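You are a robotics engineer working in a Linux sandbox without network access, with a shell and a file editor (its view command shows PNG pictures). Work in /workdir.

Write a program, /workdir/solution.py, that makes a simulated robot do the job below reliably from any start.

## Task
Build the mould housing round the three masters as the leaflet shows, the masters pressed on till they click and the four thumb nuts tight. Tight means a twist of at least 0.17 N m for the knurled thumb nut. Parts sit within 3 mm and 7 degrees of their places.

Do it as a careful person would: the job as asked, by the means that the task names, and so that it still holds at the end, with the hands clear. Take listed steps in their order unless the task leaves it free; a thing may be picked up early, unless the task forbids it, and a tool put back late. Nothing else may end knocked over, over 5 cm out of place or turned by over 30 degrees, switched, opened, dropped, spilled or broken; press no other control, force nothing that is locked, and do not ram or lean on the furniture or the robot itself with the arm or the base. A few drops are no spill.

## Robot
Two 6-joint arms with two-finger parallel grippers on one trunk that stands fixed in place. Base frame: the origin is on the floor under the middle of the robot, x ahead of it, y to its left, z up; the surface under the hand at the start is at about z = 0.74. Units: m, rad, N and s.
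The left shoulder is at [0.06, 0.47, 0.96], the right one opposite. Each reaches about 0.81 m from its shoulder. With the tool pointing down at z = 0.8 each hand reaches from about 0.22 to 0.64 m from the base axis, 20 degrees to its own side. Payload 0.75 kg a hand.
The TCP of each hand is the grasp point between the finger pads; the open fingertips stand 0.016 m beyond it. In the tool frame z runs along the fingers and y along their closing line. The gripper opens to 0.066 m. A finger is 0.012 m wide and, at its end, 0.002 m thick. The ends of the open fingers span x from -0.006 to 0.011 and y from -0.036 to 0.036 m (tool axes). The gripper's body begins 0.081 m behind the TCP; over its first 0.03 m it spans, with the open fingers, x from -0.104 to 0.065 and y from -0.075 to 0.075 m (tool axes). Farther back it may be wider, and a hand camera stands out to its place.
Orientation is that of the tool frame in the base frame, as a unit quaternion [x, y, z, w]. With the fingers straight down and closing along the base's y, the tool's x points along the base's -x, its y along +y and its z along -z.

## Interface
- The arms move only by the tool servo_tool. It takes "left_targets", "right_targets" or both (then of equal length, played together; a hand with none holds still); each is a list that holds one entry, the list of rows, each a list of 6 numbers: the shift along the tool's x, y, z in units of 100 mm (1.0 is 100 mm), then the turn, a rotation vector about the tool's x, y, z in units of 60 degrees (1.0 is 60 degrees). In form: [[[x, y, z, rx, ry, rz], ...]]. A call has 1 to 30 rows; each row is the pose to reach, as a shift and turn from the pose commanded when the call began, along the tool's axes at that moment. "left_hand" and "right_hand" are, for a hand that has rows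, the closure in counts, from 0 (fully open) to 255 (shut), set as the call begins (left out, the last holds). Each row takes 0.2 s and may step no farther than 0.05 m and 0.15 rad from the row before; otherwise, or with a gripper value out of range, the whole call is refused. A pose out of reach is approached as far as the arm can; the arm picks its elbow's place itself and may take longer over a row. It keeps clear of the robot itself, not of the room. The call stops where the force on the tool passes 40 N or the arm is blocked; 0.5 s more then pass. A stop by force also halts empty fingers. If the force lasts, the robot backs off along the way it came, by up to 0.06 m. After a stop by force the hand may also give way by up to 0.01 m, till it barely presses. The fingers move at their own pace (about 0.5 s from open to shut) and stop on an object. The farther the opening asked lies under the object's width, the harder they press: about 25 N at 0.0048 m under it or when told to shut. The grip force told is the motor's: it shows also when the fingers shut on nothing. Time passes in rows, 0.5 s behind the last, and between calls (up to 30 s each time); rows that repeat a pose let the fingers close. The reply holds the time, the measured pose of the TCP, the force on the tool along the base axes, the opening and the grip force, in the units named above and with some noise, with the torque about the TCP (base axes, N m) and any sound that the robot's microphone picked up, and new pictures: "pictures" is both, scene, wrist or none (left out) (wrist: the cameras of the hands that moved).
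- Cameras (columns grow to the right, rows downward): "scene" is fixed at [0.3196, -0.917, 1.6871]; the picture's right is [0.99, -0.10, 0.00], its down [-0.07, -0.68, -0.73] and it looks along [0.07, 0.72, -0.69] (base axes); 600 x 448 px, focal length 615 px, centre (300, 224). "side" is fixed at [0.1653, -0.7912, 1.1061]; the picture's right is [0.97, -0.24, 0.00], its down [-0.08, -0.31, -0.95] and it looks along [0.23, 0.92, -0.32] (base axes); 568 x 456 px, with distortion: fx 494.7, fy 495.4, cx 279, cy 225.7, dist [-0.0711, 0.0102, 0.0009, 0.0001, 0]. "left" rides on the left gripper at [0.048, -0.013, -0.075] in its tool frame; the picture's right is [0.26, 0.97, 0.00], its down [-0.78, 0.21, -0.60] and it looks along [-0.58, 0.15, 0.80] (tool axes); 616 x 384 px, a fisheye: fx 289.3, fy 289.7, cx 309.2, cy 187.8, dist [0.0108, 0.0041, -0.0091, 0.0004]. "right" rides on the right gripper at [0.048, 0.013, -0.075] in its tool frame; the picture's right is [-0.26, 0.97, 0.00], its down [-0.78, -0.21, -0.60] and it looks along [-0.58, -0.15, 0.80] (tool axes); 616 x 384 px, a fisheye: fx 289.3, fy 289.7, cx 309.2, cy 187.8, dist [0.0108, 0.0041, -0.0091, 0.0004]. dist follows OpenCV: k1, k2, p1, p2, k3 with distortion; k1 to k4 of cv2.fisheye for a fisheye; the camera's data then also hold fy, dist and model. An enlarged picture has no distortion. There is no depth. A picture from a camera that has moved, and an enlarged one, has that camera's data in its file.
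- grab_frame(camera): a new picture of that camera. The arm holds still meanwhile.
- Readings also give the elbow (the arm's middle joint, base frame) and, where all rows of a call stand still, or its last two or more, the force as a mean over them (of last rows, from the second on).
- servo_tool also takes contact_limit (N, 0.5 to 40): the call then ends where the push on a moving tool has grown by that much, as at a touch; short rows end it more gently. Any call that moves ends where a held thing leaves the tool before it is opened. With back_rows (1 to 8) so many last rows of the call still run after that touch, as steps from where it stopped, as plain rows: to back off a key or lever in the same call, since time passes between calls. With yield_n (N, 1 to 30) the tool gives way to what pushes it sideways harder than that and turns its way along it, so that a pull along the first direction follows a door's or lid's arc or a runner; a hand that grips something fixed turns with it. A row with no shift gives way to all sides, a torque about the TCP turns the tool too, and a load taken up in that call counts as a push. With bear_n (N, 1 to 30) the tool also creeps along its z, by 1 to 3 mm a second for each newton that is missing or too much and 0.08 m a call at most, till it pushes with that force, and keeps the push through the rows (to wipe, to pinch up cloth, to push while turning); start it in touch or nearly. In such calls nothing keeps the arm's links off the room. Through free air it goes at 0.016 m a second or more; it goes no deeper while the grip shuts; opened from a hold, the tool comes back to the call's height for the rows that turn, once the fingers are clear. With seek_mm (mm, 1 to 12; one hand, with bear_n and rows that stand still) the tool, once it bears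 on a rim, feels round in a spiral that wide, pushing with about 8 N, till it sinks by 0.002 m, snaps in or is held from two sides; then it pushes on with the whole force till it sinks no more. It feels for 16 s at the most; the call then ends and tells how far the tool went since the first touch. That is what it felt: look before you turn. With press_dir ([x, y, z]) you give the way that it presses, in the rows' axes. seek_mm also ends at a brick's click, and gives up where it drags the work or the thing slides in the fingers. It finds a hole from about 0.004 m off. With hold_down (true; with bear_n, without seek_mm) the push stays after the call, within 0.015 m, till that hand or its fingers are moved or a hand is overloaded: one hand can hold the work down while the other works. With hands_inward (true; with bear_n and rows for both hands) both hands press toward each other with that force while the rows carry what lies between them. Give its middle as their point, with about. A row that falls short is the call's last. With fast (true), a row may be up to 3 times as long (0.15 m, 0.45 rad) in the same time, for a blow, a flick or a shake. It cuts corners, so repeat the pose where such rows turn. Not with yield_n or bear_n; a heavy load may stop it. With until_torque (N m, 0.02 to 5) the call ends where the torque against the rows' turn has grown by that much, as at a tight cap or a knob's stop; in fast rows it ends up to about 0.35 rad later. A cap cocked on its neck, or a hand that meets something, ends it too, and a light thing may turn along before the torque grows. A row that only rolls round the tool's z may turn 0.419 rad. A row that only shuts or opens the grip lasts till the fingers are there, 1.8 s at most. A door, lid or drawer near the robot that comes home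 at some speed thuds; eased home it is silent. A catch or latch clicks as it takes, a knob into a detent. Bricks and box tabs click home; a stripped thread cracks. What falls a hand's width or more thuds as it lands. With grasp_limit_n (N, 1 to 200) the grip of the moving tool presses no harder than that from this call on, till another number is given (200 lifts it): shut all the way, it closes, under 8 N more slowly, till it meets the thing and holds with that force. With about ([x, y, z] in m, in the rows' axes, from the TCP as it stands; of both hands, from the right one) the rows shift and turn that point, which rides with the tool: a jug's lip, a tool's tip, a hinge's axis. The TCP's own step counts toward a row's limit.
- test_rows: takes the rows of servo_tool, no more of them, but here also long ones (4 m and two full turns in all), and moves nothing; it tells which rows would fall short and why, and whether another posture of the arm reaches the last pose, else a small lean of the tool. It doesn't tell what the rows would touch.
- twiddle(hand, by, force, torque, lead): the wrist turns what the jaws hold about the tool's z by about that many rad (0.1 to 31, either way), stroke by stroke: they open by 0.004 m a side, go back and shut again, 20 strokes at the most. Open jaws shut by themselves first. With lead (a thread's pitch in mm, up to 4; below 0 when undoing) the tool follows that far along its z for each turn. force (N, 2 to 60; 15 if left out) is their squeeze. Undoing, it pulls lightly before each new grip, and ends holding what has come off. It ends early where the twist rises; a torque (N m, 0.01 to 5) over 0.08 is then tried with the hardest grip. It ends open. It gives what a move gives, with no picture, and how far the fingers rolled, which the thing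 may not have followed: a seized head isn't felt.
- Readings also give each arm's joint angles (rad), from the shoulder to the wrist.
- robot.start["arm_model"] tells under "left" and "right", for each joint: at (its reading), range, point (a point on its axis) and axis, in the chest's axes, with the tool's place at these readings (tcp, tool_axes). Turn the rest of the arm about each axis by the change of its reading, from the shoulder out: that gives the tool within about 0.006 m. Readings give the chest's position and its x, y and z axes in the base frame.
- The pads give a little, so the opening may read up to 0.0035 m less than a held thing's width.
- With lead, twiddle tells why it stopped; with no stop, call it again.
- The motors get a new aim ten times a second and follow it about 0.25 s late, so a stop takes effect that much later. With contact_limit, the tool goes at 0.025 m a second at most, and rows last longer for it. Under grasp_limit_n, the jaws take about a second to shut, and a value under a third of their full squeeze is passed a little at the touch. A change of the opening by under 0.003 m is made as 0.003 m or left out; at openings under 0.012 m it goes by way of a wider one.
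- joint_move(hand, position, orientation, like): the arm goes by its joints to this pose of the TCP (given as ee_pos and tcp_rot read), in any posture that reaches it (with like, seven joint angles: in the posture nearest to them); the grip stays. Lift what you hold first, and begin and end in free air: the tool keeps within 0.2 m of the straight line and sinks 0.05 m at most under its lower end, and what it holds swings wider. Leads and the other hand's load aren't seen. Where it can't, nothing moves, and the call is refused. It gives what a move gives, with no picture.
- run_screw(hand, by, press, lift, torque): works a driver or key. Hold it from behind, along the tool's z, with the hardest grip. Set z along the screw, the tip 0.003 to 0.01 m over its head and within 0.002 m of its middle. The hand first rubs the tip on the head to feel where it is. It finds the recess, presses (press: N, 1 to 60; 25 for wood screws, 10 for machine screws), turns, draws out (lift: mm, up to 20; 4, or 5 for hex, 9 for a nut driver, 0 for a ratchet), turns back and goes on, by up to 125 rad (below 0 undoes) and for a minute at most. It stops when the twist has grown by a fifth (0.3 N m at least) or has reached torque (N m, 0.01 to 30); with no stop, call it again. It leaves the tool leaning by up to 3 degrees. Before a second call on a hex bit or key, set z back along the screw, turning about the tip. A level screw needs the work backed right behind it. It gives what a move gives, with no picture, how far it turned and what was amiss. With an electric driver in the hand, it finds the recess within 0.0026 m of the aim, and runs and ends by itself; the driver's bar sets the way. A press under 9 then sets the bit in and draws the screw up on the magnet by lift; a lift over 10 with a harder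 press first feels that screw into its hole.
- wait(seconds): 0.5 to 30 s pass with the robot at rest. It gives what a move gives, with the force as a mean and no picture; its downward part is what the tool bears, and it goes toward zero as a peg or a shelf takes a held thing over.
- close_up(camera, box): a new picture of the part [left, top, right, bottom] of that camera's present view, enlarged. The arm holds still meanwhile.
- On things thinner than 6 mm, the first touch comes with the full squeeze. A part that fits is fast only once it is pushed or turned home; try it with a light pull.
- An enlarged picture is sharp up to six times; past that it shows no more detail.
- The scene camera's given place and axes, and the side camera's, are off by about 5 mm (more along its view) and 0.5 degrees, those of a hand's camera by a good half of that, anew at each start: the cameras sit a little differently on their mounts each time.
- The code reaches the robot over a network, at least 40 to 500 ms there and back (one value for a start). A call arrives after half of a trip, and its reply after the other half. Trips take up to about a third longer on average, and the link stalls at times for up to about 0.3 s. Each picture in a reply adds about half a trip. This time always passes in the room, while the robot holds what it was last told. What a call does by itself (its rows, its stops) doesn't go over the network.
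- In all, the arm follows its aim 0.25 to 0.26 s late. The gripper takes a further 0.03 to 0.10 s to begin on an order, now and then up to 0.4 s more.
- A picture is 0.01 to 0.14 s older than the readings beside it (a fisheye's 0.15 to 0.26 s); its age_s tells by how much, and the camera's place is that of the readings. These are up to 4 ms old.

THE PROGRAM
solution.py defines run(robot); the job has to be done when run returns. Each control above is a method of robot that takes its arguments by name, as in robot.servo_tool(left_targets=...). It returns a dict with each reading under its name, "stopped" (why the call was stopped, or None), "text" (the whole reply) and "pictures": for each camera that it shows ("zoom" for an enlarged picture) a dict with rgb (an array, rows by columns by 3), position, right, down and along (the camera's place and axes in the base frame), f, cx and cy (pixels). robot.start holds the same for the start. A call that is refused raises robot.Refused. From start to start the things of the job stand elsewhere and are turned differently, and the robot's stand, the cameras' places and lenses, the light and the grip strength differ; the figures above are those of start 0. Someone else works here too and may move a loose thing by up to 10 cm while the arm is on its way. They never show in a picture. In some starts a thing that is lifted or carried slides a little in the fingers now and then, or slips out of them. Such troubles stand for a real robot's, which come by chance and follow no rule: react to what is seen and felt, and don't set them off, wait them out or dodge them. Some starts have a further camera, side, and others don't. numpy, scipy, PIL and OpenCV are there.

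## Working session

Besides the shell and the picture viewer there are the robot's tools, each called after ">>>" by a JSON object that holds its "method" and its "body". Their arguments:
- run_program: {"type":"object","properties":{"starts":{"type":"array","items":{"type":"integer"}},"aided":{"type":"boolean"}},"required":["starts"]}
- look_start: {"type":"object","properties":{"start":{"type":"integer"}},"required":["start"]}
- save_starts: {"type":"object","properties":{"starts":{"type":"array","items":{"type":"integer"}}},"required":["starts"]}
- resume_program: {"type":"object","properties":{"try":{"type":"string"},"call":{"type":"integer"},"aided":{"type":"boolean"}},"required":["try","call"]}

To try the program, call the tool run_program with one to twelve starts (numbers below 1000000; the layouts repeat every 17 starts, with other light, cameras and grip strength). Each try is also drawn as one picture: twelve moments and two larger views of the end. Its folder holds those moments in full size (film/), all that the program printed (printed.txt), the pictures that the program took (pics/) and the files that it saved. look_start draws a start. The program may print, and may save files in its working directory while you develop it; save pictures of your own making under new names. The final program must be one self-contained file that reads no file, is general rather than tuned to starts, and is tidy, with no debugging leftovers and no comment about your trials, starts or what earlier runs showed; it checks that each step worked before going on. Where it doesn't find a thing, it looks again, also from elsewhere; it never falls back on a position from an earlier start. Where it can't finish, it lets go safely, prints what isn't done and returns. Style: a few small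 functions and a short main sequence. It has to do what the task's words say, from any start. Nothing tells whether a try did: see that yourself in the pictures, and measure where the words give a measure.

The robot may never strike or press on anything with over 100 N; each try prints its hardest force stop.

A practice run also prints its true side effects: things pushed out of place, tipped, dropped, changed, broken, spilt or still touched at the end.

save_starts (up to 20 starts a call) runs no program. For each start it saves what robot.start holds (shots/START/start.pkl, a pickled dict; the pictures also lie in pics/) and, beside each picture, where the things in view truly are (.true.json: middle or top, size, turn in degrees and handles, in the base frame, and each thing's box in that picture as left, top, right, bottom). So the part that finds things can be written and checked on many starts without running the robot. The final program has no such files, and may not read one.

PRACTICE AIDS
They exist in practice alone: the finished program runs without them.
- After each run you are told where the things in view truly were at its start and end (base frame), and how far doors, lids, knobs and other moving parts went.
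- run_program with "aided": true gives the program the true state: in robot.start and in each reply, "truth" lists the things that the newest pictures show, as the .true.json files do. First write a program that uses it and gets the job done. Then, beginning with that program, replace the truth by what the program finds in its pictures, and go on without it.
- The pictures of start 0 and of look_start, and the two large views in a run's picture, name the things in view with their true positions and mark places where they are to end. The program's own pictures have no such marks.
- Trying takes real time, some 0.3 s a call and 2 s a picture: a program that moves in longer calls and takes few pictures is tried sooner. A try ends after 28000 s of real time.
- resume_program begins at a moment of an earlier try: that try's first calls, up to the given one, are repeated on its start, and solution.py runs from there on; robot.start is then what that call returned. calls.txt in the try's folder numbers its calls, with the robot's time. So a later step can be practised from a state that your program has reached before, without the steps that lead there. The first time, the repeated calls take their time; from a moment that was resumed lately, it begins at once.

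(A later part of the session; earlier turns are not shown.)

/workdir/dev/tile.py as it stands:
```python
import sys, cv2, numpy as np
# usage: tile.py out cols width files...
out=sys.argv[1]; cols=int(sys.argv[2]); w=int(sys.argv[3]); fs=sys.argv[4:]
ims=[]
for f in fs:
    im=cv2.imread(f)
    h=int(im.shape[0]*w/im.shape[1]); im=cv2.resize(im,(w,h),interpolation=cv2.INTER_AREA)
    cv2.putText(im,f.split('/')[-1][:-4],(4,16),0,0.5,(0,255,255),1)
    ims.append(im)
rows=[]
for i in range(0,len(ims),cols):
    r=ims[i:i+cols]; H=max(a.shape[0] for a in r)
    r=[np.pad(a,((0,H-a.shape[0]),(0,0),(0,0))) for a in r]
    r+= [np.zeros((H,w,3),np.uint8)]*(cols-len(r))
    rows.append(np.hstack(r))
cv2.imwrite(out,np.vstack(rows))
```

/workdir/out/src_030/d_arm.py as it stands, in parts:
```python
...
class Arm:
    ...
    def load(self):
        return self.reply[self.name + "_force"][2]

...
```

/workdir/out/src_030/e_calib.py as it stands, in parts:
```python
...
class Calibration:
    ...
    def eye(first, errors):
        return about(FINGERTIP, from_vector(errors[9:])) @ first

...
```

```bash
cd /workdir; for s in 35 36 37; do echo "#### $s"; sed -n '/=== slot 12/,$p' runs/030_start$s/log.txt | awk '/TROUBLE/{c++} {print} c>=2{exit}' | grep -v ' plan \|^.*nut  fit.*change \[[ -]*0\.[0-9]* *[ -]0\.[0-9]* .*xx' | cut -c1-150 | awk '/TIGHT/{print; skip=0; next} /hold h/{print; n=0; skip=1; next} {n++; if(!skip||n<=3||/TROUBLE/)print}'; done
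```

```text
#### 35
[843 1060] === slot 12 nut
[846 1069]    73 nut  fit [-178.2 -330.    -4.7    0.2   -0.8] sup 0.69 88 change [-0.8  0.9  0.8 -0.   0.2 -0.8]
[858 1082]    74 nut held fit [-177.9 -330.6   30.3    0.3  -75.6] sup 0.81 63 change [ 0.8 -0.2 -1.   0.1 -0.2 -0. ]
[858 1082]    seat right lean 15 [ 45.  -75.   62.1]
[860 1087]    75 nut held fit [ 48.8 -72.1  84.    0.7  44.9] sup 0.73 63 change [-0.3  0.1  0.2 -0.   0.5 -0. ]
[861 1087]    76 byframe [  -1.     0.2   48.     0.2 -179.9] sup 0.63 100
[861 1087]    77 plate [ 0.2 -0.6  0.   0.   0. ] sup 0.74 96
[880 1107]     gate h 3.2 stray 0.80 load -0.2 w 23.1
[892 1119]     end h 0.4 stray 1.14 load 0.2 w 22.3
[900 1127]    78 byframe [ -1.4  -0.4  48.    0.2 179.7] sup 0.71 72
[900 1127]    79 plate [-0.6 -1.5  0.   0.  -0.3] sup 0.93 22
[901 1127]    80 nut  fit [ 44.  -76.7  62.2   0.1  44.3] sup 0.63 88 change [ 0.1  0.   0.1  0.   0.1 -0.4]
[906 1140]     hold h 4.5 stray 2.96 load 23.8 w 0.0
[907 1140]    81 byframe [ -0.7  -1.3  48.    0.2 179.8] sup 0.59 74
[907 1140]    82 plate [-0.3 -1.5  0.   0.  -0.2] sup 0.80 20
[908 1140]    83 nut  fit [ 44.7 -76.5  61.5   0.5  44.4] sup 0.69 88 change [ 0.2 -0.1 -0.8  0.1  0.3  0. ]
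[970 1286]    TIGHT idle 0.120: 1 -1 0 -1 -4 3 12 14 12 12 23 15 7 -3 5 32 turned 2164 right span 128 lean 25
[973 1290]    90 nut  fit [ 45.1 -75.1  58.1   0.2  44.4] sup 0.71 88 change [ 0.3  1.3  0.3 -0.   0.  -0. ]
[975 1294] === slot 13 nut
[979 1306]    91 nut  fit [-156.2 -126.4   -4.7    0.1   -0.4] sup 0.70 88 change [ 0.8  1.1  0.9  0.1 -0.   0.4]
[992 1320]    92 nut held fit [-155.2 -126.1   28.4    0.3  -60.3] sup 0.79 58 change [ 0.9  0.1 -1.  -0.2  0.   0. ]
[992 1320]    seat left lean 15 [45.  75.  62.1]
[994 1323]    93 nut held fit [ 49.   75.6  81.5   0.4 -44.6] sup 0.79 58 change [ 0.1  0.  -0.2  0.1  0.3  0. ]
[995 1323]    94 byframe [  0.4   0.4  48.    0.2 179.9] sup 0.63 116
[995 1323]    95 plate [ 0.6  0.3  0.   0.  -0.2] sup 0.64 104
[1008 1337]     gate h 1.3 stray 0.45 load 1.2 w 22.3
[1015 1344]     end h -0.0 stray 0.16 load 3.6 w 22.3
[1021 1350]    96 byframe [  0.2   0.6  48.    0.2 179.8] sup 0.69 77
[1021 1350]    97 plate [ 0.3  0.5  0.   0.  -0.2] sup 0.81 25
[1022 1350]    98 nut  fit [ 45.7  75.1  62.2   0.  -45.1] sup 0.63 88 change [ 0.3 -0.1  0.1 -0.   0.1  0.1]
[1027 1363]     hold h 5.3 stray 4.61 load 25.8 w 0.0
[1028 1363]    99 byframe [ -0.1   1.2  48.    0.  180. ] sup 0.72 75
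[1028 1363]    100 plate [ 0.2  1.   0.   0.  -0. ] sup 0.90 32
[1029 1363]    101 nut  fit [ 45.4  75.9  62.4   0.  -44.9] sup 0.63 88 change [-0.1  0.1  0.2 -0.   0.1 -0. ]
[1093 1483]    TIGHT idle 0.120: -2 3 -1 1 -3 -1 0 -1 1 1 3 10 8 15 11 14 14 16 18 24 15 23 23 23 29 turned 2462 left span 167 lean 0
[1096 1486]    110 nut  fit [ 45.   75.9  57.8   0.  -44.9] sup 0.70 87 change [ 0.2  0.8 -0.5  0.1  0.1  0. ]
[1098 1490] === slot 14 nut
[1101 1500]    111 nut  fit [ -79.6 -354.   -16.1    0.6  -74. ] sup 0.72 88 change [-0.7 -0.3  0.4 -0.   0.6 -0.2]
[1114 1514]    112 nut held fit [ -79.  -354.2   20.6    0.4  -89.3] sup 0.77 60 change [ 0.7 -0.3 -1.1  0.  -0.3 -0. ]
[1114 1514]    seat right lean 15 [-45.  -75.   62.1]
[1117 1520]    113 nut held fit [-40.8 -71.3  86.6   0.5  44.9] sup 0.79 60 change [-0.8  0.2  0.7  0.1  0.5 -0. ]
[1118 1520]    114 byframe [  -0.3    1.1   48.     0.  -179.7] sup 0.59 172
[1118 1520]    115 plate [-0.   0.4 -0.   0.   0.1] sup 0.89 240
[1127 1530]     gate h 5.6 stray 0.33 load -1.5 w 22.3
[1141 1544]     end h 1.4 stray 0.62 load 0.1 w 22.5
[1148 1551]    116 byframe [  -0.4    0.6   48.1    0.  -179.6] sup 0.63 183
[1148 1551]    117 plate [ 0.3  0.4 -0.4  0.   0.1] sup 0.92 159
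[1149 1551]    118 nut  fit [-45.5 -75.7  63.2   0.   45.6] sup 0.65 88 change [ 0.3  0.9 -0.4  0.1  0.1  0.1]
[1149 1551] TROUBLE seat:2031 < fill:2039 < persist:2085 the nut is not seen in its place
[1182 1617]    119 byframe [  -0.6   -3.4   50.2    0.  -179.8] sup 0.41 1013
[1182 1617]    120 plate [ 0.1 -2.2 -0.4  0.   0.2] sup 0.58 837
[1182 1617] STOCK 12 views; missing [] cpu 51
[1182 1617]    nut [-62, -142, -5, 0, 1]; nut [-45, -75, 62, 0, 47]
[1185 1627]    121 nut  fit [-45.6 -74.7  61.7   0.   46.7] sup 0.74 67 change [ 0.   0.7 -0.6  1.  -0.1 -0. ]
[1197 1640]    122 nut held fit [ -44.6  -75.2   96.1    0.  -163.1] sup 0.70 58 change [-0.7 -0.3 -0.2  0.1  0.1 -0. ]
[1197 1640]    seat right lean 6 [-45.  -75.   62.1]
[1199 1642]    123 nut held fit [ -59.8  -74.2  115.2    0.  -165.8] sup 0.68 58 change [ 0.  -0.1 -0.2 -0.3  0.2 -0. ]
[1200 1642]    124 byframe [  -0.     3.    56.7    0.  -179.8] sup 0.52 91
[1200 1642]    125 plate [  2.2  -0.3 -24.2   0.    0.2] sup 0.17 161
[1221 1664]     gate h 3.0 stray 3.29 load 0.8 w 22.1
[1227 1670]     end h -4.9 stray 3.94 load 1.1 w 22.1
[1234 1677]    126 byframe [   0.1    4.4   72.4    0.  -179.5] sup 0.22 41
[1234 1677]    127 plate [  3.4   1.9 -24.2   0.    0.6] sup 0.06 99
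[1234 1677] TROUBLE track_plate:1604 < look_at_slot:1609 < seat:2027 < fill:2039 < persist:2085 the base plate is not where it was
#### 36
[882 1037] === slot 12 nut
[885 1044]    79 nut  fit [-165.9   43.2   -4.2    0.6   60.2] sup 0.71 89 change [-1.3  0.3 -0.5 -0.1  0.4  0.3]
[899 1056]    80 nut held fit [-165.6   43.1   30.8    0.7   30.3] sup 0.76 64 change [ 0.8  0.1 -1.2 -0.3 -0.5  0. ]
[899 1056]    seat left lean 29 [ 45.  -75.   62.1]
[901 1060]    81 nut held fit [ 43.1 -76.3  77.2   0.7 -44.9] sup 0.81 64 change [ 0.5  0.1 -0.4  0.1  0.   0. ]
[902 1060]    82 byframe [  -0.3   -0.1   47.9    0.2 -179.8] sup 0.60 91
[902 1060]    83 plate [ 0.3 -0.5  0.   0.   0.2] sup 0.67 77
[916 1073]     gate h 1.0 stray 0.72 load 0.2 w 22.0
[925 1080]     end h -0.4 stray 1.54 load 3.3 w 22.0
[932 1086]    84 byframe [  -0.6   -0.1   47.9    0.2 -179.9] sup 0.67 53
[932 1086]    85 plate [-0.5 -0.6  0.   0.  -0. ] sup 0.00 0
[933 1086]    86 nut  fit [ 44.6 -75.4  62.1   0.  -45. ] sup 0.03 89 change [-0.   0.3 -0.  -0.   0.  -0. ]
[933 1086] TROUBLE seat:2031 < fill:2039 < persist:2085 the nut is not seen in its place
[966 1146]    87 byframe [  -0.7    0.2   47.9    0.2 -179.8] sup 0.65 1378
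[966 1146]    88 plate [ 0.2 -0.3 -0.   0.   0.1] sup 0.68 1389
[966 1146] STOCK 12 views; missing [] cpu 56
[966 1146]    nut [-194, -193, -13, 50, -166]; nut [52, -324, -5, 0, 1]; nut [-62, -327, -6, 0, -2]; nut [65, -115, -5, 0, -105]
[969 1156]    89 nut  fit [-194.4 -192.7  -12.2   50.9 -166.6] sup 0.40 74 change [-0.2 -0.   1.2  0.7  0.9 -0.1]
[983 1169]    90 nut held fit [-196.8 -192.1   22.    49.2 -166.9] sup 0.61 50 change [-0.1  0.2 -1.1 -0.1  1.1 -0. ]
[983 1169]    seat left lean 29 [ 45.  -75.   62.1]
[985 1174]    91 nut held fit [ 28.4 -53.9  81.5   1.8 120. ] sup 0.73 50 change [ 0.3 -0.2  1.8  0.2 -1.5 -0. ]
[986 1174]    92 byframe [  -1.    -0.    47.9    0.2 -179.9] sup 0.79 75
[986 1174]    93 plate [-0.  -0.1 -0.   0.   0.1] sup 0.79 83
[993 1181]     gate h 3.5 stray 0.43 load 1.9 w 22.4
[1000 1187]     end h 1.6 stray 0.57 load -1.9 w 22.4
[1007 1193]    94 byframe [  -0.8   -0.2   47.9    0.2 -179.7] sup 0.89 42
[1007 1193]    95 plate [ 0.4 -0.7  0.   0.   0.3] sup 0.97 20
[1008 1193]    96 nut  fit [ 45.6 -75.5  62.3   0.  120.3] sup 0.53 60 change [ 0.   0.1  0.2  0.   0.  -0. ]
[1013 1210]     hold h 3.1 stray 0.62 load 21.9 w 0.0
[1014 1210]    97 byframe [  -2.1   -1.    47.9    0.1 -179.1] sup 0.68 127
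[1014 1210]    98 plate [-2.  -1.5 -0.   0.   0.7] sup 0.00 0
[1015 1210]    99 nut  fit [ 44.3 -77.   62.4   0.2 120.7] sup 0.67 96 change [-1.2  0.1  0.1  0.2  0.1 -0. ]
[1203 1556]    TIGHT idle 0.130: -2 -3 -2 -1 -4 0 -4 1 -1 5 -6 0 -3 2 1 -3 -5 6 0 5 -6 1 8 17 6 10 6 10 9 20 18 15 16 20 12 9 7 -12 9 12 19 17 14 -2 -
[1206 1559]    108 nut  fit [ 43.6 -74.   57.9   0.1 120.7] sup 0.67 88 change [-0.   0.4  0.8  0.1 -0.2  0. ]
[1208 1562] === slot 13 nut
[1212 1577]    109 nut  fit [ -63.2 -327.3   -4.5    0.8   -1.9] sup 0.61 72 change [-0.8  0.1  1.   0.2  0.8 -0. ]
[1226 1590]    110 nut held fit [ -63.2 -326.1   31.4    0.6  163.2] sup 0.62 62 change [ 0.1 -0.2 -0.9  0.2  0.8 -0. ]
[1226 1590]    rest right lean 14 [374.6  14.5 757.2]
[1228 1593]    111 nut held fit [-145.7 -122.9   15.2    0.5 -149.7] sup 0.66 60 change [ 0.1 -0.1 -0.4 -0.4 -0.6  0. ]
[1241 1605]    112 nut  fit [-144.4 -125.2   -5.4    0.3 -150.3] sup 0.70 72 change [ 0.1  0.1  0.1 -0.3  0.1 -0. ]
[1245 1617]    113 nut  fit [-144.1 -125.3   -5.     0.4 -150.7] sup 0.71 88 change [-0.2  0.2  0.4 -0.2 -0.1 -0.5]
[1258 1630]    114 nut held fit [-143.7 -126.2   29.2    1.   -60.9] sup 0.77 60 change [ 0.8  0.1 -0.5 -0.3 -1.1 -0. ]
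[1258 1630]    seat left lean 14 [45.  75.  62.1]
[1260 1633]    115 nut held fit [ 48.9  74.9  81.3   0.2 -29. ] sup 0.78 60 change [ 0.2  0.1 -0.4  0.   0.4  0. ]
[1261 1633]    116 byframe [  -3.7    2.3   47.9    0.  -178.9] sup 0.72 124
[1261 1633]    117 plate [-2.8  1.4  0.   0.   0.9] sup 0.73 95
[1274 1645]     gate h 4.5 stray 0.43 load 0.0 w 22.4
[1283 1653]     end h -0.3 stray 0.62 load 1.9 w 22.4
[1288 1657]    118 byframe [  -3.9    2.3   47.9    0.  -179.1] sup 0.70 61
[1288 1657]    119 plate [-3.4  1.2 -0.   0.   0.7] sup 0.86 21
[1289 1657]    120 nut  fit [ 40.9  76.9  62.2   0.  -29.5] sup 0.64 88 change [ 0.1  0.1  0.  -0.1  0.2 -0.2]
[1294 1669]     hold h 4.5 stray 3.66 load 19.7 w 0.0
[1295 1669]    121 byframe [  -4.4    2.5   48.     0.  -179.1] sup 0.83 72
[1295 1669]    122 plate [-3.3  1.2 -0.2  0.   1. ] sup 0.89 28
[1296 1669]    123 nut  fit [ 41.1  77.3  61.6   0.  -29.3] sup 0.55 87 change [ 0.4 -1.6 -2.2 -0.   0.   0. ]
[1361 1777]    TIGHT idle 0.130: -1 -1 -2 -2 -4 -2 -4 3 11 11 18 17 12 24 18 17 9 -2 16 19 17 29 turned 2338 left span 167 lean 0
[1364 1780]    131 nut  fit [ 36.9  74.8  56.8   0.  -29.3] sup 0.68 88 change [ 0.7 -0.8  0.4 -0.  -0.  -0. ]
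[1366 1783] === slot 14 nut
[1370 1794]    132 nut  fit [  49.9 -326.    -4.5    0.6    2.2] sup 0.70 88 change [-1.9 -1.9  1.  -0.6 -0.2  1.3]
[1386 1809]    133 nut held fit [  49.6 -324.7   28.8    0.5   62.5] sup 0.74 64 change [ 0.9 -0.1 -0.6  0.1 -0.  -0. ]
[1386 1809]    seat right lean 30 [-45.  -75.   62.1]
[1388 1812]    134 nut held fit [-47.2 -71.2  87.9   1.3  46.5] sup 0.82 64 change [ 1.  -0.2 -0.4 -0.2 -0.9  0. ]
[1389 1812]    135 byframe [ -10.4   -0.6   49.1    0.  -178.3] sup 0.43 256
[1389 1812]    136 plate [-5.2 -0.  -0.2  0.   1.6] sup 0.80 238
[1401 1823]     gate h 4.4 stray 1.14 load -2.4 w 23.8
[1421 1840]     end h -2.7 stray 0.58 load 3.9 w 23.8
[1428 1846]    137 byframe [  -5.4    2.7   52.3    0.  -177.9] sup 0.30 211
[1428 1846]    138 plate [-3.4  2.8 -0.2  0.   1.9] sup 0.87 153
[1429 1846]    139 nut  fit [-52.7 -84.3  71.3   0.   47.4] sup 0.16 88 change [-2.4  1.2 -0.1 -0.  -0.   0. ]
[1429 1846] TROUBLE seat:2031 < fill:2039 < persist:2085 the nut is not seen in its place
#### 37
[973 1507] === slot 12 nut
[976 1517]    82 nut  fit [-128.3 -328.1   -5.1    0.4    1.7] sup 0.75 88 change [-1.   1.3  0.4  0.4  0.1  0.3]
[986 1530]    83 nut held fit [-128.2 -329.9   28.2    0.7  -58.7] sup 0.84 64 change [ 0.2 -0.2 -0.8 -0.1 -0.1 -0. ]
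[986 1530]    seat right lean 30 [ 45.  -75.   62.1]
[988 1535]    84 nut held fit [ 43.5 -75.3  85.7   0.1  44.9] sup 0.79 64 change [ 0.  -0.  -0.1  0.  -0.  -0. ]
[989 1535]    85 byframe [ -1.3  -2.1  47.9   0.3 179.8] sup 0.58 122
[989 1535]    86 plate [-1.  -2.1  0.   0.  -0.1] sup 0.73 102
[1001 1551]     gate h 0.8 stray 1.09 load 0.6 w 23.7
[1010 1562]     end h -0.4 stray 3.12 load 5.6 w 22.5
[1016 1568]    87 byframe [  -0.9   -2.6   47.9    0.3 -179.9] sup 0.60 74
[1016 1568]    88 plate [-0.8 -2.1 -0.   0.   0.3] sup 0.88 18
[1017 1568]    89 nut  fit [ 44.8 -77.3  61.9   0.4  45.5] sup 0.68 88 change [-0.2 -0.4 -0.2  0.1  0.4  0.1]
[1022 1582]     hold h 4.8 stray 1.61 load 24.9 w 0.0
[1023 1582]    90 byframe [  -0.6   -3.8   47.9    0.3 -179.9] sup 0.54 94
[1023 1582]    91 plate [-1.3 -2.3 -0.   0.   0.2] sup 0.88 13
[1024 1582]    92 nut  fit [ 45.6 -77.   60.3   0.7  45.4] sup 0.73 89 change [ 1.4 -0.6 -1.6  0.1  0.3  0. ]
[1092 1785]    TIGHT idle 0.140: -6 0 4 -6 -4 0 6 14 21 29 turned 2204 right span 105 lean 35
[1095 1788]    100 nut  fit [ 44.  -76.   57.5   0.5  45.4] sup 0.64 89 change [ 1.4  1.2  0.1 -0.1  0.  -0. ]
[1097 1793] === slot 13 nut
[1100 1804]    101 nut  fit [-173.2 -210.7   -4.5    0.9    0.5] sup 0.39 73 change [ 0.7 -1.2  1.  -0.3  0.9 -0. ]
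[1112 1819]    102 nut held fit [-172.2 -209.5   27.3    1.   105.7] sup 0.41 59 change [-1.2  0.1  1.5 -0.2  1.8  0. ]
[1112 1819]    seat left lean 39 [45.  75.  62.1]
[1116 1832]    103 nut held fit [  12.3   65.8   82.8    0.2 -179.8] sup 0.61 59 change [ 0.1 -0.1  0.6 -0.1  0.2  0. ]
[1117 1832]    104 byframe [  0.2  -1.2  47.9   0.3 178.5] sup 0.80 75
[1117 1832]    105 plate [-0.4 -0.4 -0.   0.  -1.1] sup 0.76 91
[1130 1850]     gate h 1.3 stray 0.68 load 4.2 w 22.2
[1136 1856]     end h 1.3 stray 0.81 load 2.0 w 22.2
[1142 1863]    106 byframe [ -0.1  -0.8  47.8   0.3 178.5] sup 0.84 42
[1142 1863]    107 plate [-0.2 -0.2 -0.   0.  -0.8] sup 0.93 40
[1143 1863]    108 nut  fit [ 45.8  74.3  62.2   0.  179.2] sup 0.38 70 change [-0.  -0.1  0.1  0.   0.   0. ]
[1149 1882]     hold h 3.5 stray 2.24 load 20.9 w 0.0
[1150 1882]    109 byframe [ -0.7  -2.5  47.8   0.2 178.5] sup 0.55 64
[1150 1882]    110 plate [ 1.6 -0.8 -0.   0.  -1.5] sup 0.70 29
[1151 1882]    111 nut  fit [ 47.2  73.2  64.7   0.  178.5] sup 0.63 89 change [ 1.4 -0.   2.5 -0.   0.1  0. ]
[1206 2039]    TIGHT idle 0.120: -4 -5 -3 1 -5 -3 3 7 8 26 17 31 turned 2264 left span 135 lean 25
[1209 2042]    118 nut  fit [ 44.8  74.3  57.5   0.  178.5] sup 0.70 88 change [-0.1 -1.1  0.1 -0.2 -0.1  0. ]
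[1211 2047] === slot 14 nut
[1214 2055]    119 nut  fit [ -63.6 -320.5   -4.6    0.1   -1.8] sup 0.70 88 change [-1.9  1.3  0.9 -0.1  0.1 -0. ]
[1225 2069]    120 nut held fit [ -62.9 -319.8   29.5    0.3  -62.4] sup 0.81 63 change [ 0.4 -0.  -0.7 -0.1 -0.2 -0. ]
[1225 2069]    seat right lean 15 [-45.  -75.   62.1]
[1227 2074]    121 nut held fit [-41.1 -73.9  84.4   0.8  43.3] sup 0.79 64 change [-0.5  0.1  0.4 -0.1  0.5  0. ]
[1228 2074]    122 byframe [ -2.   -2.3  47.9   0.  178.6] sup 0.53 191
[1228 2074]    123 plate [-1.5 -1.6 -0.   0.  -0.8] sup 0.85 236
[1237 2087]     gate h 5.2 stray 0.38 load -0.6 w 23.7
[1250 2102]     end h 0.8 stray 0.44 load -2.1 w 23.7
[1256 2109]    124 byframe [ -1.4  -0.8  47.9   0.  178.9] sup 0.53 184
[1256 2109]    125 plate [ 0.9  1.6 -0.2  0.  -0.9] sup 0.88 159
[1257 2109]    126 nut  fit [-47.2 -75.8  62.1   0.   44.1] sup 0.71 88 change [ 2.1  0.1 -0.1  0.1  0.1  0. ]
[1262 2122]     hold h 4.9 stray 1.92 load 24.1 w 0.0
[1263 2122]    127 byframe [  -4.     2.6   48.     0.  -179.9] sup 0.25 191
[1263 2122]    128 plate [-0.2  1.8 -0.2  0.  -0.7] sup 0.86 162
[1264 2122]    129 nut  fit [-50.8 -74.9  62.6   0.   44.2] sup 0.19 88 change [ 8.3  5.9 -0.4  0.  -0.   0. ]
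[1264 2122] TROUBLE look:1854 < arrive:1858 < screw_down:1928 < fill:2046 < persist:2085 the nut is not seen on its stud
[1354 2286] TROUBLE seat:2031 < fill:2039 < persist:2085 the nut is not seen in its place
```

```bash
cd /workdir; cat > /tmp/a.py <<'E'
import pickle,numpy as np,glob
for s in (34,35,36,37,38,40,41,42,43,45):
    out=[]
    for k in (10,11,12,13,14,15):
        try: S=pickle.load(open('runs/030_start%d/state%d.pkl'%(s,k),'rb'))
        except Exception: continue
        R=S['plate'][:3,:3]; out.append('%d(%d):%.0e'%(k,S['n'],abs(R@R.T-np.eye(3)).max()))
    print(s,out)
E
python3 /tmp/a.py; for s in 38 40 41 42 43 45; do echo "#### $s"; grep -n 'TROUBLE\|=== slot 1[2-5]' runs/030_start$s/log.txt | cut -c1-170 | head -8; done
```

```text
34 ['10(818):2e-11', '11(882):5e-11', '12(933):1e-10', '13(1047):3e-07', '14(1155):8e-04']
35 ['10(739):6e-12', '11(790):2e-11', '12(843):6e-11', '13(975):1e-07', '14(1098):3e-04']
36 ['10(748):3e-12', '11(831):8e-12', '12(882):2e-11', '13(1208):1e-05', '14(1366):3e-02']
37 ['10(847):2e-11', '11(924):6e-11', '12(973):2e-10', '13(1097):3e-07', '14(1211):9e-04']
38 ['10(779):3e-11', '11(837):9e-11', '12(884):3e-10', '13(1013):2e-07', '14(1126):4e-04']
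40 ['10(1131):2e-07', '11(1190):6e-07', '12(1242):2e-06']
41 ['10(700):1e-11', '11(761):4e-11', '12(812):1e-10', '13(952):3e-06']
42 ['10(962):3e-11', '11(1020):9e-11', '12(1063):3e-10', '13(1185):5e-07', '14(1310):1e-03']
43 ['10(812):2e-11', '11(861):7e-11', '12(914):2e-10', '13(1029):4e-07']
45 ['10(840):4e-10', '11(902):1e-09', '12(949):4e-09', '13(1072):7e-06']
#### 38
172:[884 1293] === slot 12 nut
197:[1013 1583] === slot 13 nut
223:[1126 1789] === slot 14 nut
240:[1181 1864] TROUBLE look:1854 < arrive:1858 < screw_down:1928 < fill:2046 < persist:2085 the nut is not seen on its stud
255:[1329 2172] TROUBLE travel:1054 < bring:1669 < insert:1730 < carry:2007 < seat:2022 < fill:2039 < persist:2085 the right arm was stopped on its way
266:[1435 2375] TROUBLE travel:1054 < bring:1669 < insert:1730 < carry:2007 < seat:2022 < fill:2039 < persist:2085 the right arm was stopped on its way
275:[1531 2563] TROUBLE sight_lying:1589 < pick:1641 < carry:2003 < seat:2022 < fill:2039 < persist:2085 the nut is not where it was
282:[1580 2680] TROUBLE sight_lying:1589 < pick:1641 < carry:2003 < seat:2022 < fill:2039 < persist:2085 the nut is not where it was
#### 40
23:[131 202] TROUBLE seat:2031 < fill:2039 < persist:2085 the egg is not seen in its place
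126:[723 795] TROUBLE travel:1054 < bring:1669 < insert:1730 < carry:2007 < seat:2022 < fill:2039 < persist:2085 the right arm was stopped on its way
197:[1242 1310] === slot 12 nut
218:[1335 1435] TROUBLE look:1854 < regrip:1876 < turn:1888 < tighten:1904 < screw_down:1929 < fill:2046 < persist:2085 the nut is not seen on its stud
227:[1378 1518] TROUBLE look:1854 < arrive:1858 < screw_down:1928 < fill:2046 < persist:2085 the nut is not seen on its stud
239:[1439 1622] TROUBLE track_plate:1604 < look_at_slot:1609 < insert:1731 < carry:2007 < seat:2022 < fill:2039 < persist:2085 the base plate is not where it was
252:[1499 1726] TROUBLE track_plate:1604 < look_at_slot:1609 < insert:1731 < carry:2007 < seat:2022 < fill:2039 < persist:2085 the base plate is not where it was
266:[1570 1830] TROUBLE track_plate:1604 < look_at_slot:1609 < insert:1731 < carry:2007 < seat:2022 < fill:2039 < persist:2085 the base plate is not where it was
#### 41
162:[812 947] === slot 12 nut
192:[952 1188] === slot 13 nut
205:[1001 1245] TROUBLE seat:2031 < fill:2039 < persist:2085 the nut is not seen in its place
224:[1098 1379] TROUBLE route:1048 < travel:1053 < bring:1669 < insert:1730 < carry:2007 < seat:2022 < fill:2039 < persist:2085 no clear way for the left arm
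229:[1152 1463] TROUBLE track_plate:1604 < take_stock:1464 < persist:2084 the base plate is not where it was
232:[1182 1519] TROUBLE track_plate:1604 < take_stock:1464 < persist:2084 the base plate is not where it was
235:[1212 1574] TROUBLE track_plate:1604 < take_stock:1464 < persist:2084 the base plate is not where it was
#### 42
66:[309 489] TROUBLE pick:1649 < carry:2003 < seat:2022 < fill:2039 < persist:2085 the fingers cannot get round the cone
72:[356 584] TROUBLE pick:1649 < move_aside:1968 < fetch_early:1982 < seat:2019 < fill:2039 < persist:2085 the fingers cannot get round the nut
209:[1063 1579] === slot 12 nut
235:[1185 1834] === slot 13 nut
261:[1310 2050] === slot 14 nut
286:[1421 2185] TROUBLE route:1048 < travel:1053 < bring:1669 < insert:1730 < carry:2007 < seat:2022 < fill:2039 < persist:2085 no clear way for the right arm
297:[1489 2310] TROUBLE route:1048 < travel:1053 < bring:1669 < insert:1730 < carry:2007 < seat:2022 < fill:2039 < persist:2085 no clear way for the right arm
308:[1558 2441] TROUBLE travel:1054 < bring:1669 < insert:1730 < carry:2007 < seat:2022 < fill:2039 < persist:2085 the right arm was stopped on its way
#### 43
109:[539 659] TROUBLE travel:1054 < bring:1669 < insert:1730 < carry:2007 < seat:2022 < fill:2039 < persist:2085 the left arm was stopped on its way
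176:[914 1092] === slot 12 nut
202:[1029 1304] === slot 13 nut
215:[1084 1366] TROUBLE seat:2031 < fill:2039 < persist:2085 the nut is not seen in its place
232:[1159 1484] TROUBLE seat:2031 < fill:2039 < persist:2085 the nut is not seen in its place
241:[1216 1576] TROUBLE route:1048 < travel:1053 < bring:1669 < insert:1730 < carry:2007 < seat:2022 < fill:2039 < persist:2085 no clear way for the left arm
250:[1268 1664] TROUBLE swoop:1531 < pick:1653 < carry:2003 < seat:2022 < fill:2039 < persist:2085 the left arm was stopped
264:[1347 1784] TROUBLE route:1048 < travel:1053 < bring:1669 < insert:1730 < carry:2007 < seat:2022 < fill:2039 < persist:2085 no clear way for the left arm
#### 45
104:[501 687] TROUBLE track_plate:1604 < look_at_slot:1609 < insert:1731 < carry:2007 < seat:2022 < fill:2039 < persist:2085 the base plate is not where it was
183:[949 1283] === slot 12 nut
208:[1072 1519] === slot 13 nut
225:[1129 1597] TROUBLE arrive:1860 < screw_down:1928 < fill:2046 < persist:2085 the nut is beside its stud
241:[1208 1729] TROUBLE track_plate:1604 < look_at_slot:1609 < seat:2027 < fill:2039 < persist:2085 the base plate is not where it was
244:[1241 1797] TROUBLE track_plate:1604 < take_stock:1464 < persist:2084 the base plate is not where it was
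247:[1271 1859] TROUBLE track_plate:1604 < take_stock:1464 < persist:2084 the base plate is not where it was
250:[1301 1921] TROUBLE track_plate:1604 < take_stock:1464 < persist:2084 the base plate is not where it was
```

```bash
cd /workdir; for a in 41:192:206 43:202:233 45:208:226 45:96:106; do IFS=: read s f t <<< $a; echo "#### $s"; sed -n "${f},${t}p" runs/030_start$s/log.txt | cut -c1-140; done; grep -n '^\[9[01][0-9]\]\|^\[92[0-9]\]\|^\[93[0-2]\]' runs/030_start36/steps.txt | cut -d: -f2
```

```text
#### 41
[952 1188] === slot 13 nut
[952 1188]  plan nut [-161.  159.   -5.    0. -130.]  cost 0.9 left angle 15 w 25 cpu 45
[956 1202]    93 nut  fit [-161.7  158.4   -5.     0.6 -130.4] sup 0.67 88 change [1.2 0.  0.5 0.4 0.4 0. ]
[968 1213]    94 nut held fit [-161.9  158.6   30.     0.2 -160.5] sup 0.72 65 change [ 0.1  0.1 -0.1 -0.1 -0.9 -0. ]
[968 1213]    seat left lean 14 [45.  75.  62.1]
[970 1218]    95 nut held fit [ 48.3  66.9  82.8   1.  -32.8] sup 0.79 65 change [-0.   0.  -0.2  0.1  0.7  0. ]
[971 1218]    96 byframe [ -2.3  -2.4  48.    0.3 177.7] sup 0.74 119
[971 1218]    97 plate [-2.8 -3.3  0.   0.1 -2.2] sup 0.77 98
[980 1228]     gate h 4.7 stray 0.03 load 1.0 w 23.8
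[994 1240]     end h 0.6 stray 3.59 load 5.7 w 23.8
[1000 1245]    98 byframe [ -2.2  -1.8  48.    0.3 177.8] sup 0.78 94
[1000 1245]    99 plate [-3.  -2.7  0.   0.3 -2.2] sup 0.91 22
[1001 1245]    100 nut  fit [ 45.5  68.2  62.2   0.4 -32.2] sup 0.16 88 change [ 1.7 -1.7  0.1  0.  -0.   0. ]
[1001 1245] TROUBLE seat:2031 < fill:2039 < persist:2085 the nut is not seen in its place
[1034 1306]    101 byframe [ -1.3  -2.4  48.    0.7 177.9] sup 0.66 1167
#### 43
[1029 1304] === slot 13 nut
[1029 1304]  plan nut [-153.  158.   -5.    0.   -2.]  cost 0.8 left angle 15 w 25 cpu 63
[1033 1320]    99 nut  fit [-153.8  156.7   -4.2    0.2   -2. ] sup 0.68 88 change [-0.4 -1.   1.3 -0.1  0.1 -0.3]
[1043 1329]    100 nut held fit [-153.6  156.6   29.8    0.4 -152. ] sup 0.74 64 change [ 0.8  0.1 -1.1  0.4  0.1 -0. ]
[1043 1329]    seat left lean 15 [45.  75.  62.1]
[1045 1334]    101 nut held fit [ 47.6  73.1  82.5   0.3 -29.7] sup 0.78 64 change [-0.1 -0.1  0.1 -0.2 -0.   0. ]
[1046 1334]    102 byframe [  0.8   1.2  48.4   0.2 180. ] sup 0.64 113
[1046 1334]    103 plate [ 0.2  2.1 -0.   0.1  0.2] sup 0.70 97
[1062 1348]     gate h 3.0 stray 0.15 load -0.5 w 22.1
[1076 1360]     end h -4.3 stray 2.92 load 9.2 w 22.4
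[1083 1366]    104 byframe [   0.9    1.7   48.4    0.2 -179.9] sup 0.72 68
[1083 1366]    105 plate [-0.2  2.6 -0.   0.3  0.2] sup 0.87 23
[1084 1366]    106 nut  fit [ 49.2  74.3  62.1   0.5 -29.6] sup 0.27 88 change [ 5.8 -0.7 -0.  -0.   0.   0.2]
[1084 1366] TROUBLE seat:2031 < fill:2039 < persist:2085 the nut is not seen in its place
[1117 1427]    107 byframe [   1.9   -0.    48.4    0.7 -179.6] sup 0.54 1062
[1117 1427]    108 plate [ 0.6  0.7 -0.   1.1  0.5] sup 0.63 996
[1117 1427] STOCK 12 views; missing [] cpu 73
[1117 1427]    nut [-25, -351, -15, 31, -77]; nut [-199, -174, -16, 0, -2]; nut [54, 71, 57, 8, 30]
[1117 1427]  plan nut [54. 71. 57.  8. 30.]  cost 1.4 left angle 15 w 25 cpu 76
[1119 1443]    109 nut  fit [53.2 72.  59.   9.8 30.5] sup 0.72 70 change [-0.7  1.3  1.4  0.8  1.7 -0. ]
[1133 1455]    110 nut held fit [ 53.9  73.   93.2   7.6 121.1] sup 0.62 71 change [-2.2 -0.   0.2 -1.  13.2  0.1]
[1133 1455]    seat left lean 2 [45.  75.  62.1]
[1137 1466]    111 nut held fit [  35.3   76.8   76.6    1.7 -179.2] sup 0.58 69 change [ 0.3  0.  -0.6 -1.   0.1  0. ]
[1138 1466]    112 byframe [   1.6    1.2   48.4    2.6 -179.8] sup 0.60 177
[1138 1466]    113 plate [0.5 2.1 0.1 4.1 0.3] sup 0.82 148
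[1147 1475]     gate h 2.7 stray 0.22 load 2.2 w 24.0
[1153 1480]     end h 0.5 stray 0.45 load 0.3 w 23.8
[1158 1484]    114 byframe [   1.1    1.7   47.8    9.6 -179.8] sup 0.72 128
[1158 1484]    115 plate [ 1.   3.4  1.4 15.2  0.4] sup 0.88 83
[1159 1484]    116 nut  fit [ 43.3  76.3  57.2  26.  -32.8] sup 0.26 87 change [ 0.8 -1.   0.  -0.  -0.  -0.1]
[1159 1484] TROUBLE seat:2031 < fill:2039 < persist:2085 the nut is not seen in its place
[1193 1549]    117 byframe [ 3.4 -6.7 41.1 35.  44. ] sup 0.38 681
#### 45
[1072 1519] === slot 13 nut
[1072 1519]  plan nut [-80. 131.  -5.   0.  -1.]  cost 0.9 left angle 15 w 25 cpu 53
[1076 1534]    102 nut  fit [-79.4 131.8  -5.    0.1  -1.7] sup 0.45 88 change [ 0.4  0.8  0.5 -0.1  0.1 -0.3]
[1089 1548]    103 nut held fit [ -80.4  133.9   27.9    0.1 -106.8] sup 0.56 62 change [ 1.4  0.3 -0.7  0.4 -0.8  0. ]
[1089 1548]    seat left lean 15 [45.  75.  62.1]
[1091 1553]    104 nut held fit [ 48.1  74.8  83.8   1.1 -29.4] sup 0.78 62 change [ 0.2  0.1 -0.5  0.3  0.7 -0. ]
[1092 1553]    105 byframe [  -0.2    1.    47.3    0.5 -179.3] sup 0.77 125
[1092 1553]    106 plate [-0.8  0.4  0.   0.   0.5] sup 0.77 111
[1099 1562]     gate h 3.7 stray 0.40 load -1.1 w 22.9
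[1115 1578]     end h -1.1 stray 0.24 load 2.3 w 22.2
[1121 1584]    107 byframe [  -0.6    0.7   47.3    0.  -179.2] sup 0.74 63
[1121 1584]    108 plate [-1.4 -0.  -0.   0.   0.6] sup 0.88 23
[1122 1584]    109 nut  fit [ 42.4  75.7  62.1   0.  -29. ] sup 0.70 88 change [-0.4 -0.  -0.  -0.   0.2  0.3]
[1127 1597]     hold h 4.8 stray 1.29 load 22.0 w 0.0
[1128 1597]    110 byframe [  -0.1   -3.2   47.3    0.  -179.7] sup 0.59 68
[1128 1597]    111 plate [ 0.1 -3.6 -0.1  0.   0.4] sup 0.74 31
[1129 1597]    112 nut  fit [ 47.2  72.   64.7   0.  -29.5] sup 0.67 88 change [ 3.   0.4  2.1  0.  -0.2 -0. ]
[1129 1597] TROUBLE arrive:1860 < screw_down:1928 < fill:2046 < persist:2085 the nut is beside its stud
[1165 1676]    113 byframe [  -0.2   -0.7   47.7    0.  -179. ] sup 0.50 1072
#### 45
[469 652]    38 post held fit [-84.8 293.   50.2   1.7  50.8] sup 0.62 258 change [ 0.1 -0.  -0.2 -1.7  0.   0.3]
[469 652]    seat left lean 15 [-45. -75.  21.]
[471 656]    39 post held fit [-51.3 -77.2  85.3   1.3  89. ] sup 0.67 260 change [ 0.1  0.  -0.1 -0.1  0.1  0.1]
[472 656]    40 plate [ 4.2  5.8 -0.   0.  -0.6] sup 0.72 41
[491 678]     gate h 59.3 stray 0.63 load 0.3 w 23.3
[497 684]     end h 58.6 stray 1.72 load -1.0 w 23.3
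[500 687]    41 post held fit [-41.9 -66.9  95.6   1.4  89.2] sup 0.72 256 change [ 0.   0.1  0.1  0.4 -0.  -0.1]
[501 687]    42 plate [ 7.6  7.6 -0.   0.  -0.3] sup 0.29 54
[501 687] TROUBLE track_plate:1604 < look_at_slot:1609 < insert:1731 < carry:2007 < seat:2022 < fill:2039 < persist:2085 the base plate is n
[509 699]    43 post held fit [-145.   294.4   32.9    0.6  -31.8] sup 0.62 256 change [-0.1 -0.   0.3  0.2 -0.2 -0.3]
[521 713]    44 post  fit [-144.4  294.8   11.3    0.3  -31.2] sup 0.70 210 change [-1.1 -0.2 -0.6 -0.1  0.3  0.5]
[904] l dz -2.0 h 10.7 miss [-0.6 -0.3] rot [ 0.2 -0.2 -0.2] load 1.2 w 23.8
[905] l dz -2.0 h 10.0 miss [-0.4  0. ] rot [ 0.2 -0.4 -0. ] load 1.3 w 23.8
[906] l dz -2.0 h 9.6 miss [0.1 0.4] rot [ 0.2 -0.4 -0. ] load 2.6 w 23.8
[907] l dz -2.0 h 8.6 miss [0.3 0.5] rot [ 0.  -0.6 -0.1] load 1.9 w 23.8
[908] l dz -2.0 h 7.6 miss [0.4 0.5] rot [ 0.  -0.6 -0.1] load 2.8 w 23.8
[909] l dz -2.0 h 1.3 miss [-1.5  0.9] rot [0.2 0.3 0.1] load 0.4 w 22.4
[910] l dz 0.0 h 1.9 miss [-1.   0.4] rot [-0.   0.1  0.2] load 1.5 w 22.4
[911] l dz 0.0 h 2.7 miss [ 0.9 -0.9] rot [-0.4 -0.5  0.2] load 1.1 w 22.4
[912] l dz 0.0 h 0.7 miss [ 0.8 -0.5] rot [-0.4 -0.7  0.3] load 2.6 w 22.4
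[913] l dz 0.0 h 0.9 miss [-1.   0.5] rot [ 0.2 -0.1 -0.1] load 1.3 w 22.0
[914] l dz 0.0 h 1.1 miss [-0.9  0.1] rot [ 0.  -0.  -0.2] load 0.6 w 22.0
[915] l dz 0.0 h 1.1 miss [-0.8 -0. ] rot [-0.1  0.  -0.3] load 0.2 w 22.0
[916] l dz 0.0 h 1.0 miss [-0.7  0. ] rot [ 0.  -0.  -0.1] load 0.2 w 22.0
[917] l dz -1.5 h 1.0 miss [-0.6  0.2] rot [ 0.  -0.  -0.1] load 1.6 w 22.0
[918] l dz -1.5 h 0.8 miss [-0.2  0.4] rot [-0.1 -0.2 -0.1] load 2.0 w 22.0
[919] l dz -1.5 h 1.1 miss [ 1.2 -0.8] rot [-0.3 -0.5 -0.1] load 2.2 w 22.0
[920] l dz -1.5 h -0.4 miss [ 2.  -1.1] rot [-0.4 -0.6  0. ] load 2.9 w 22.0
[921] l dz -1.5 h -0.6 miss [ 2.7 -1.4] rot [-0.6 -1.   0.3] load 5.6 w 22.0
[922] l dz -1.5 h -0.5 miss [ 2.8 -1.4] rot [-0.6 -1.   0.3] load 4.6 w 22.0
[923] l dz -1.5 h -0.6 miss [ 2.9 -1.4] rot [-0.6 -1.   0.3] load 4.6 w 22.0
[924] l dz -1.5 h -0.6 miss [ 2.9 -1.5] rot [-0.8 -1.   0.3] load 6.2 w 22.0
[925] l dz 8.0 h -0.4 miss [ 1.5 -0.4] rot [-0.4 -0.6  0.1] load 3.3 w 22.0
[927] l dz 8.0 h -1.8 miss [-3.5  2. ] rot [ 0.6  1.  -0. ] load -3.4 w 35.3
[928] l dz 4.5 h 1.9 miss [-2.1  1.1] rot [ 0.4  0.6 -0. ] load -4.6 w 35.3
[929] l dz 4.5 h 6.4 miss [-0.8  0.7] rot [ 0.2  0.3 -0.2] load -3.1 w 35.3
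[930] l dz 4.5 h 12.4 miss [ 1.1 -0.7] rot [-0.2 -0.2  0. ] load -2.8 w 35.3
```

```bash
cd /workdir; python3 dev/tile.py out/t.jpg 4 400 runs/030_start36/s08{1,3,4,6}.jpg $(for n in $(grep -h '^\[9[5-9][0-9]\|^\[100[01] ' runs/030_start41/log.txt | awk '$4=="nut"||$4=="byframe"{print $3}' | tail -4); do printf 'runs/030_start41/s%03d.jpg ' $n; done) $(for n in $(grep -h '^\[10[3-8][0-9]' runs/030_start43/log.txt | awk '$4=="nut"||$4=="byframe"{print $3}' | tail -4); do printf 'runs/030_start43/s%03d.jpg ' $n; done)
```

```text
(no output)
```

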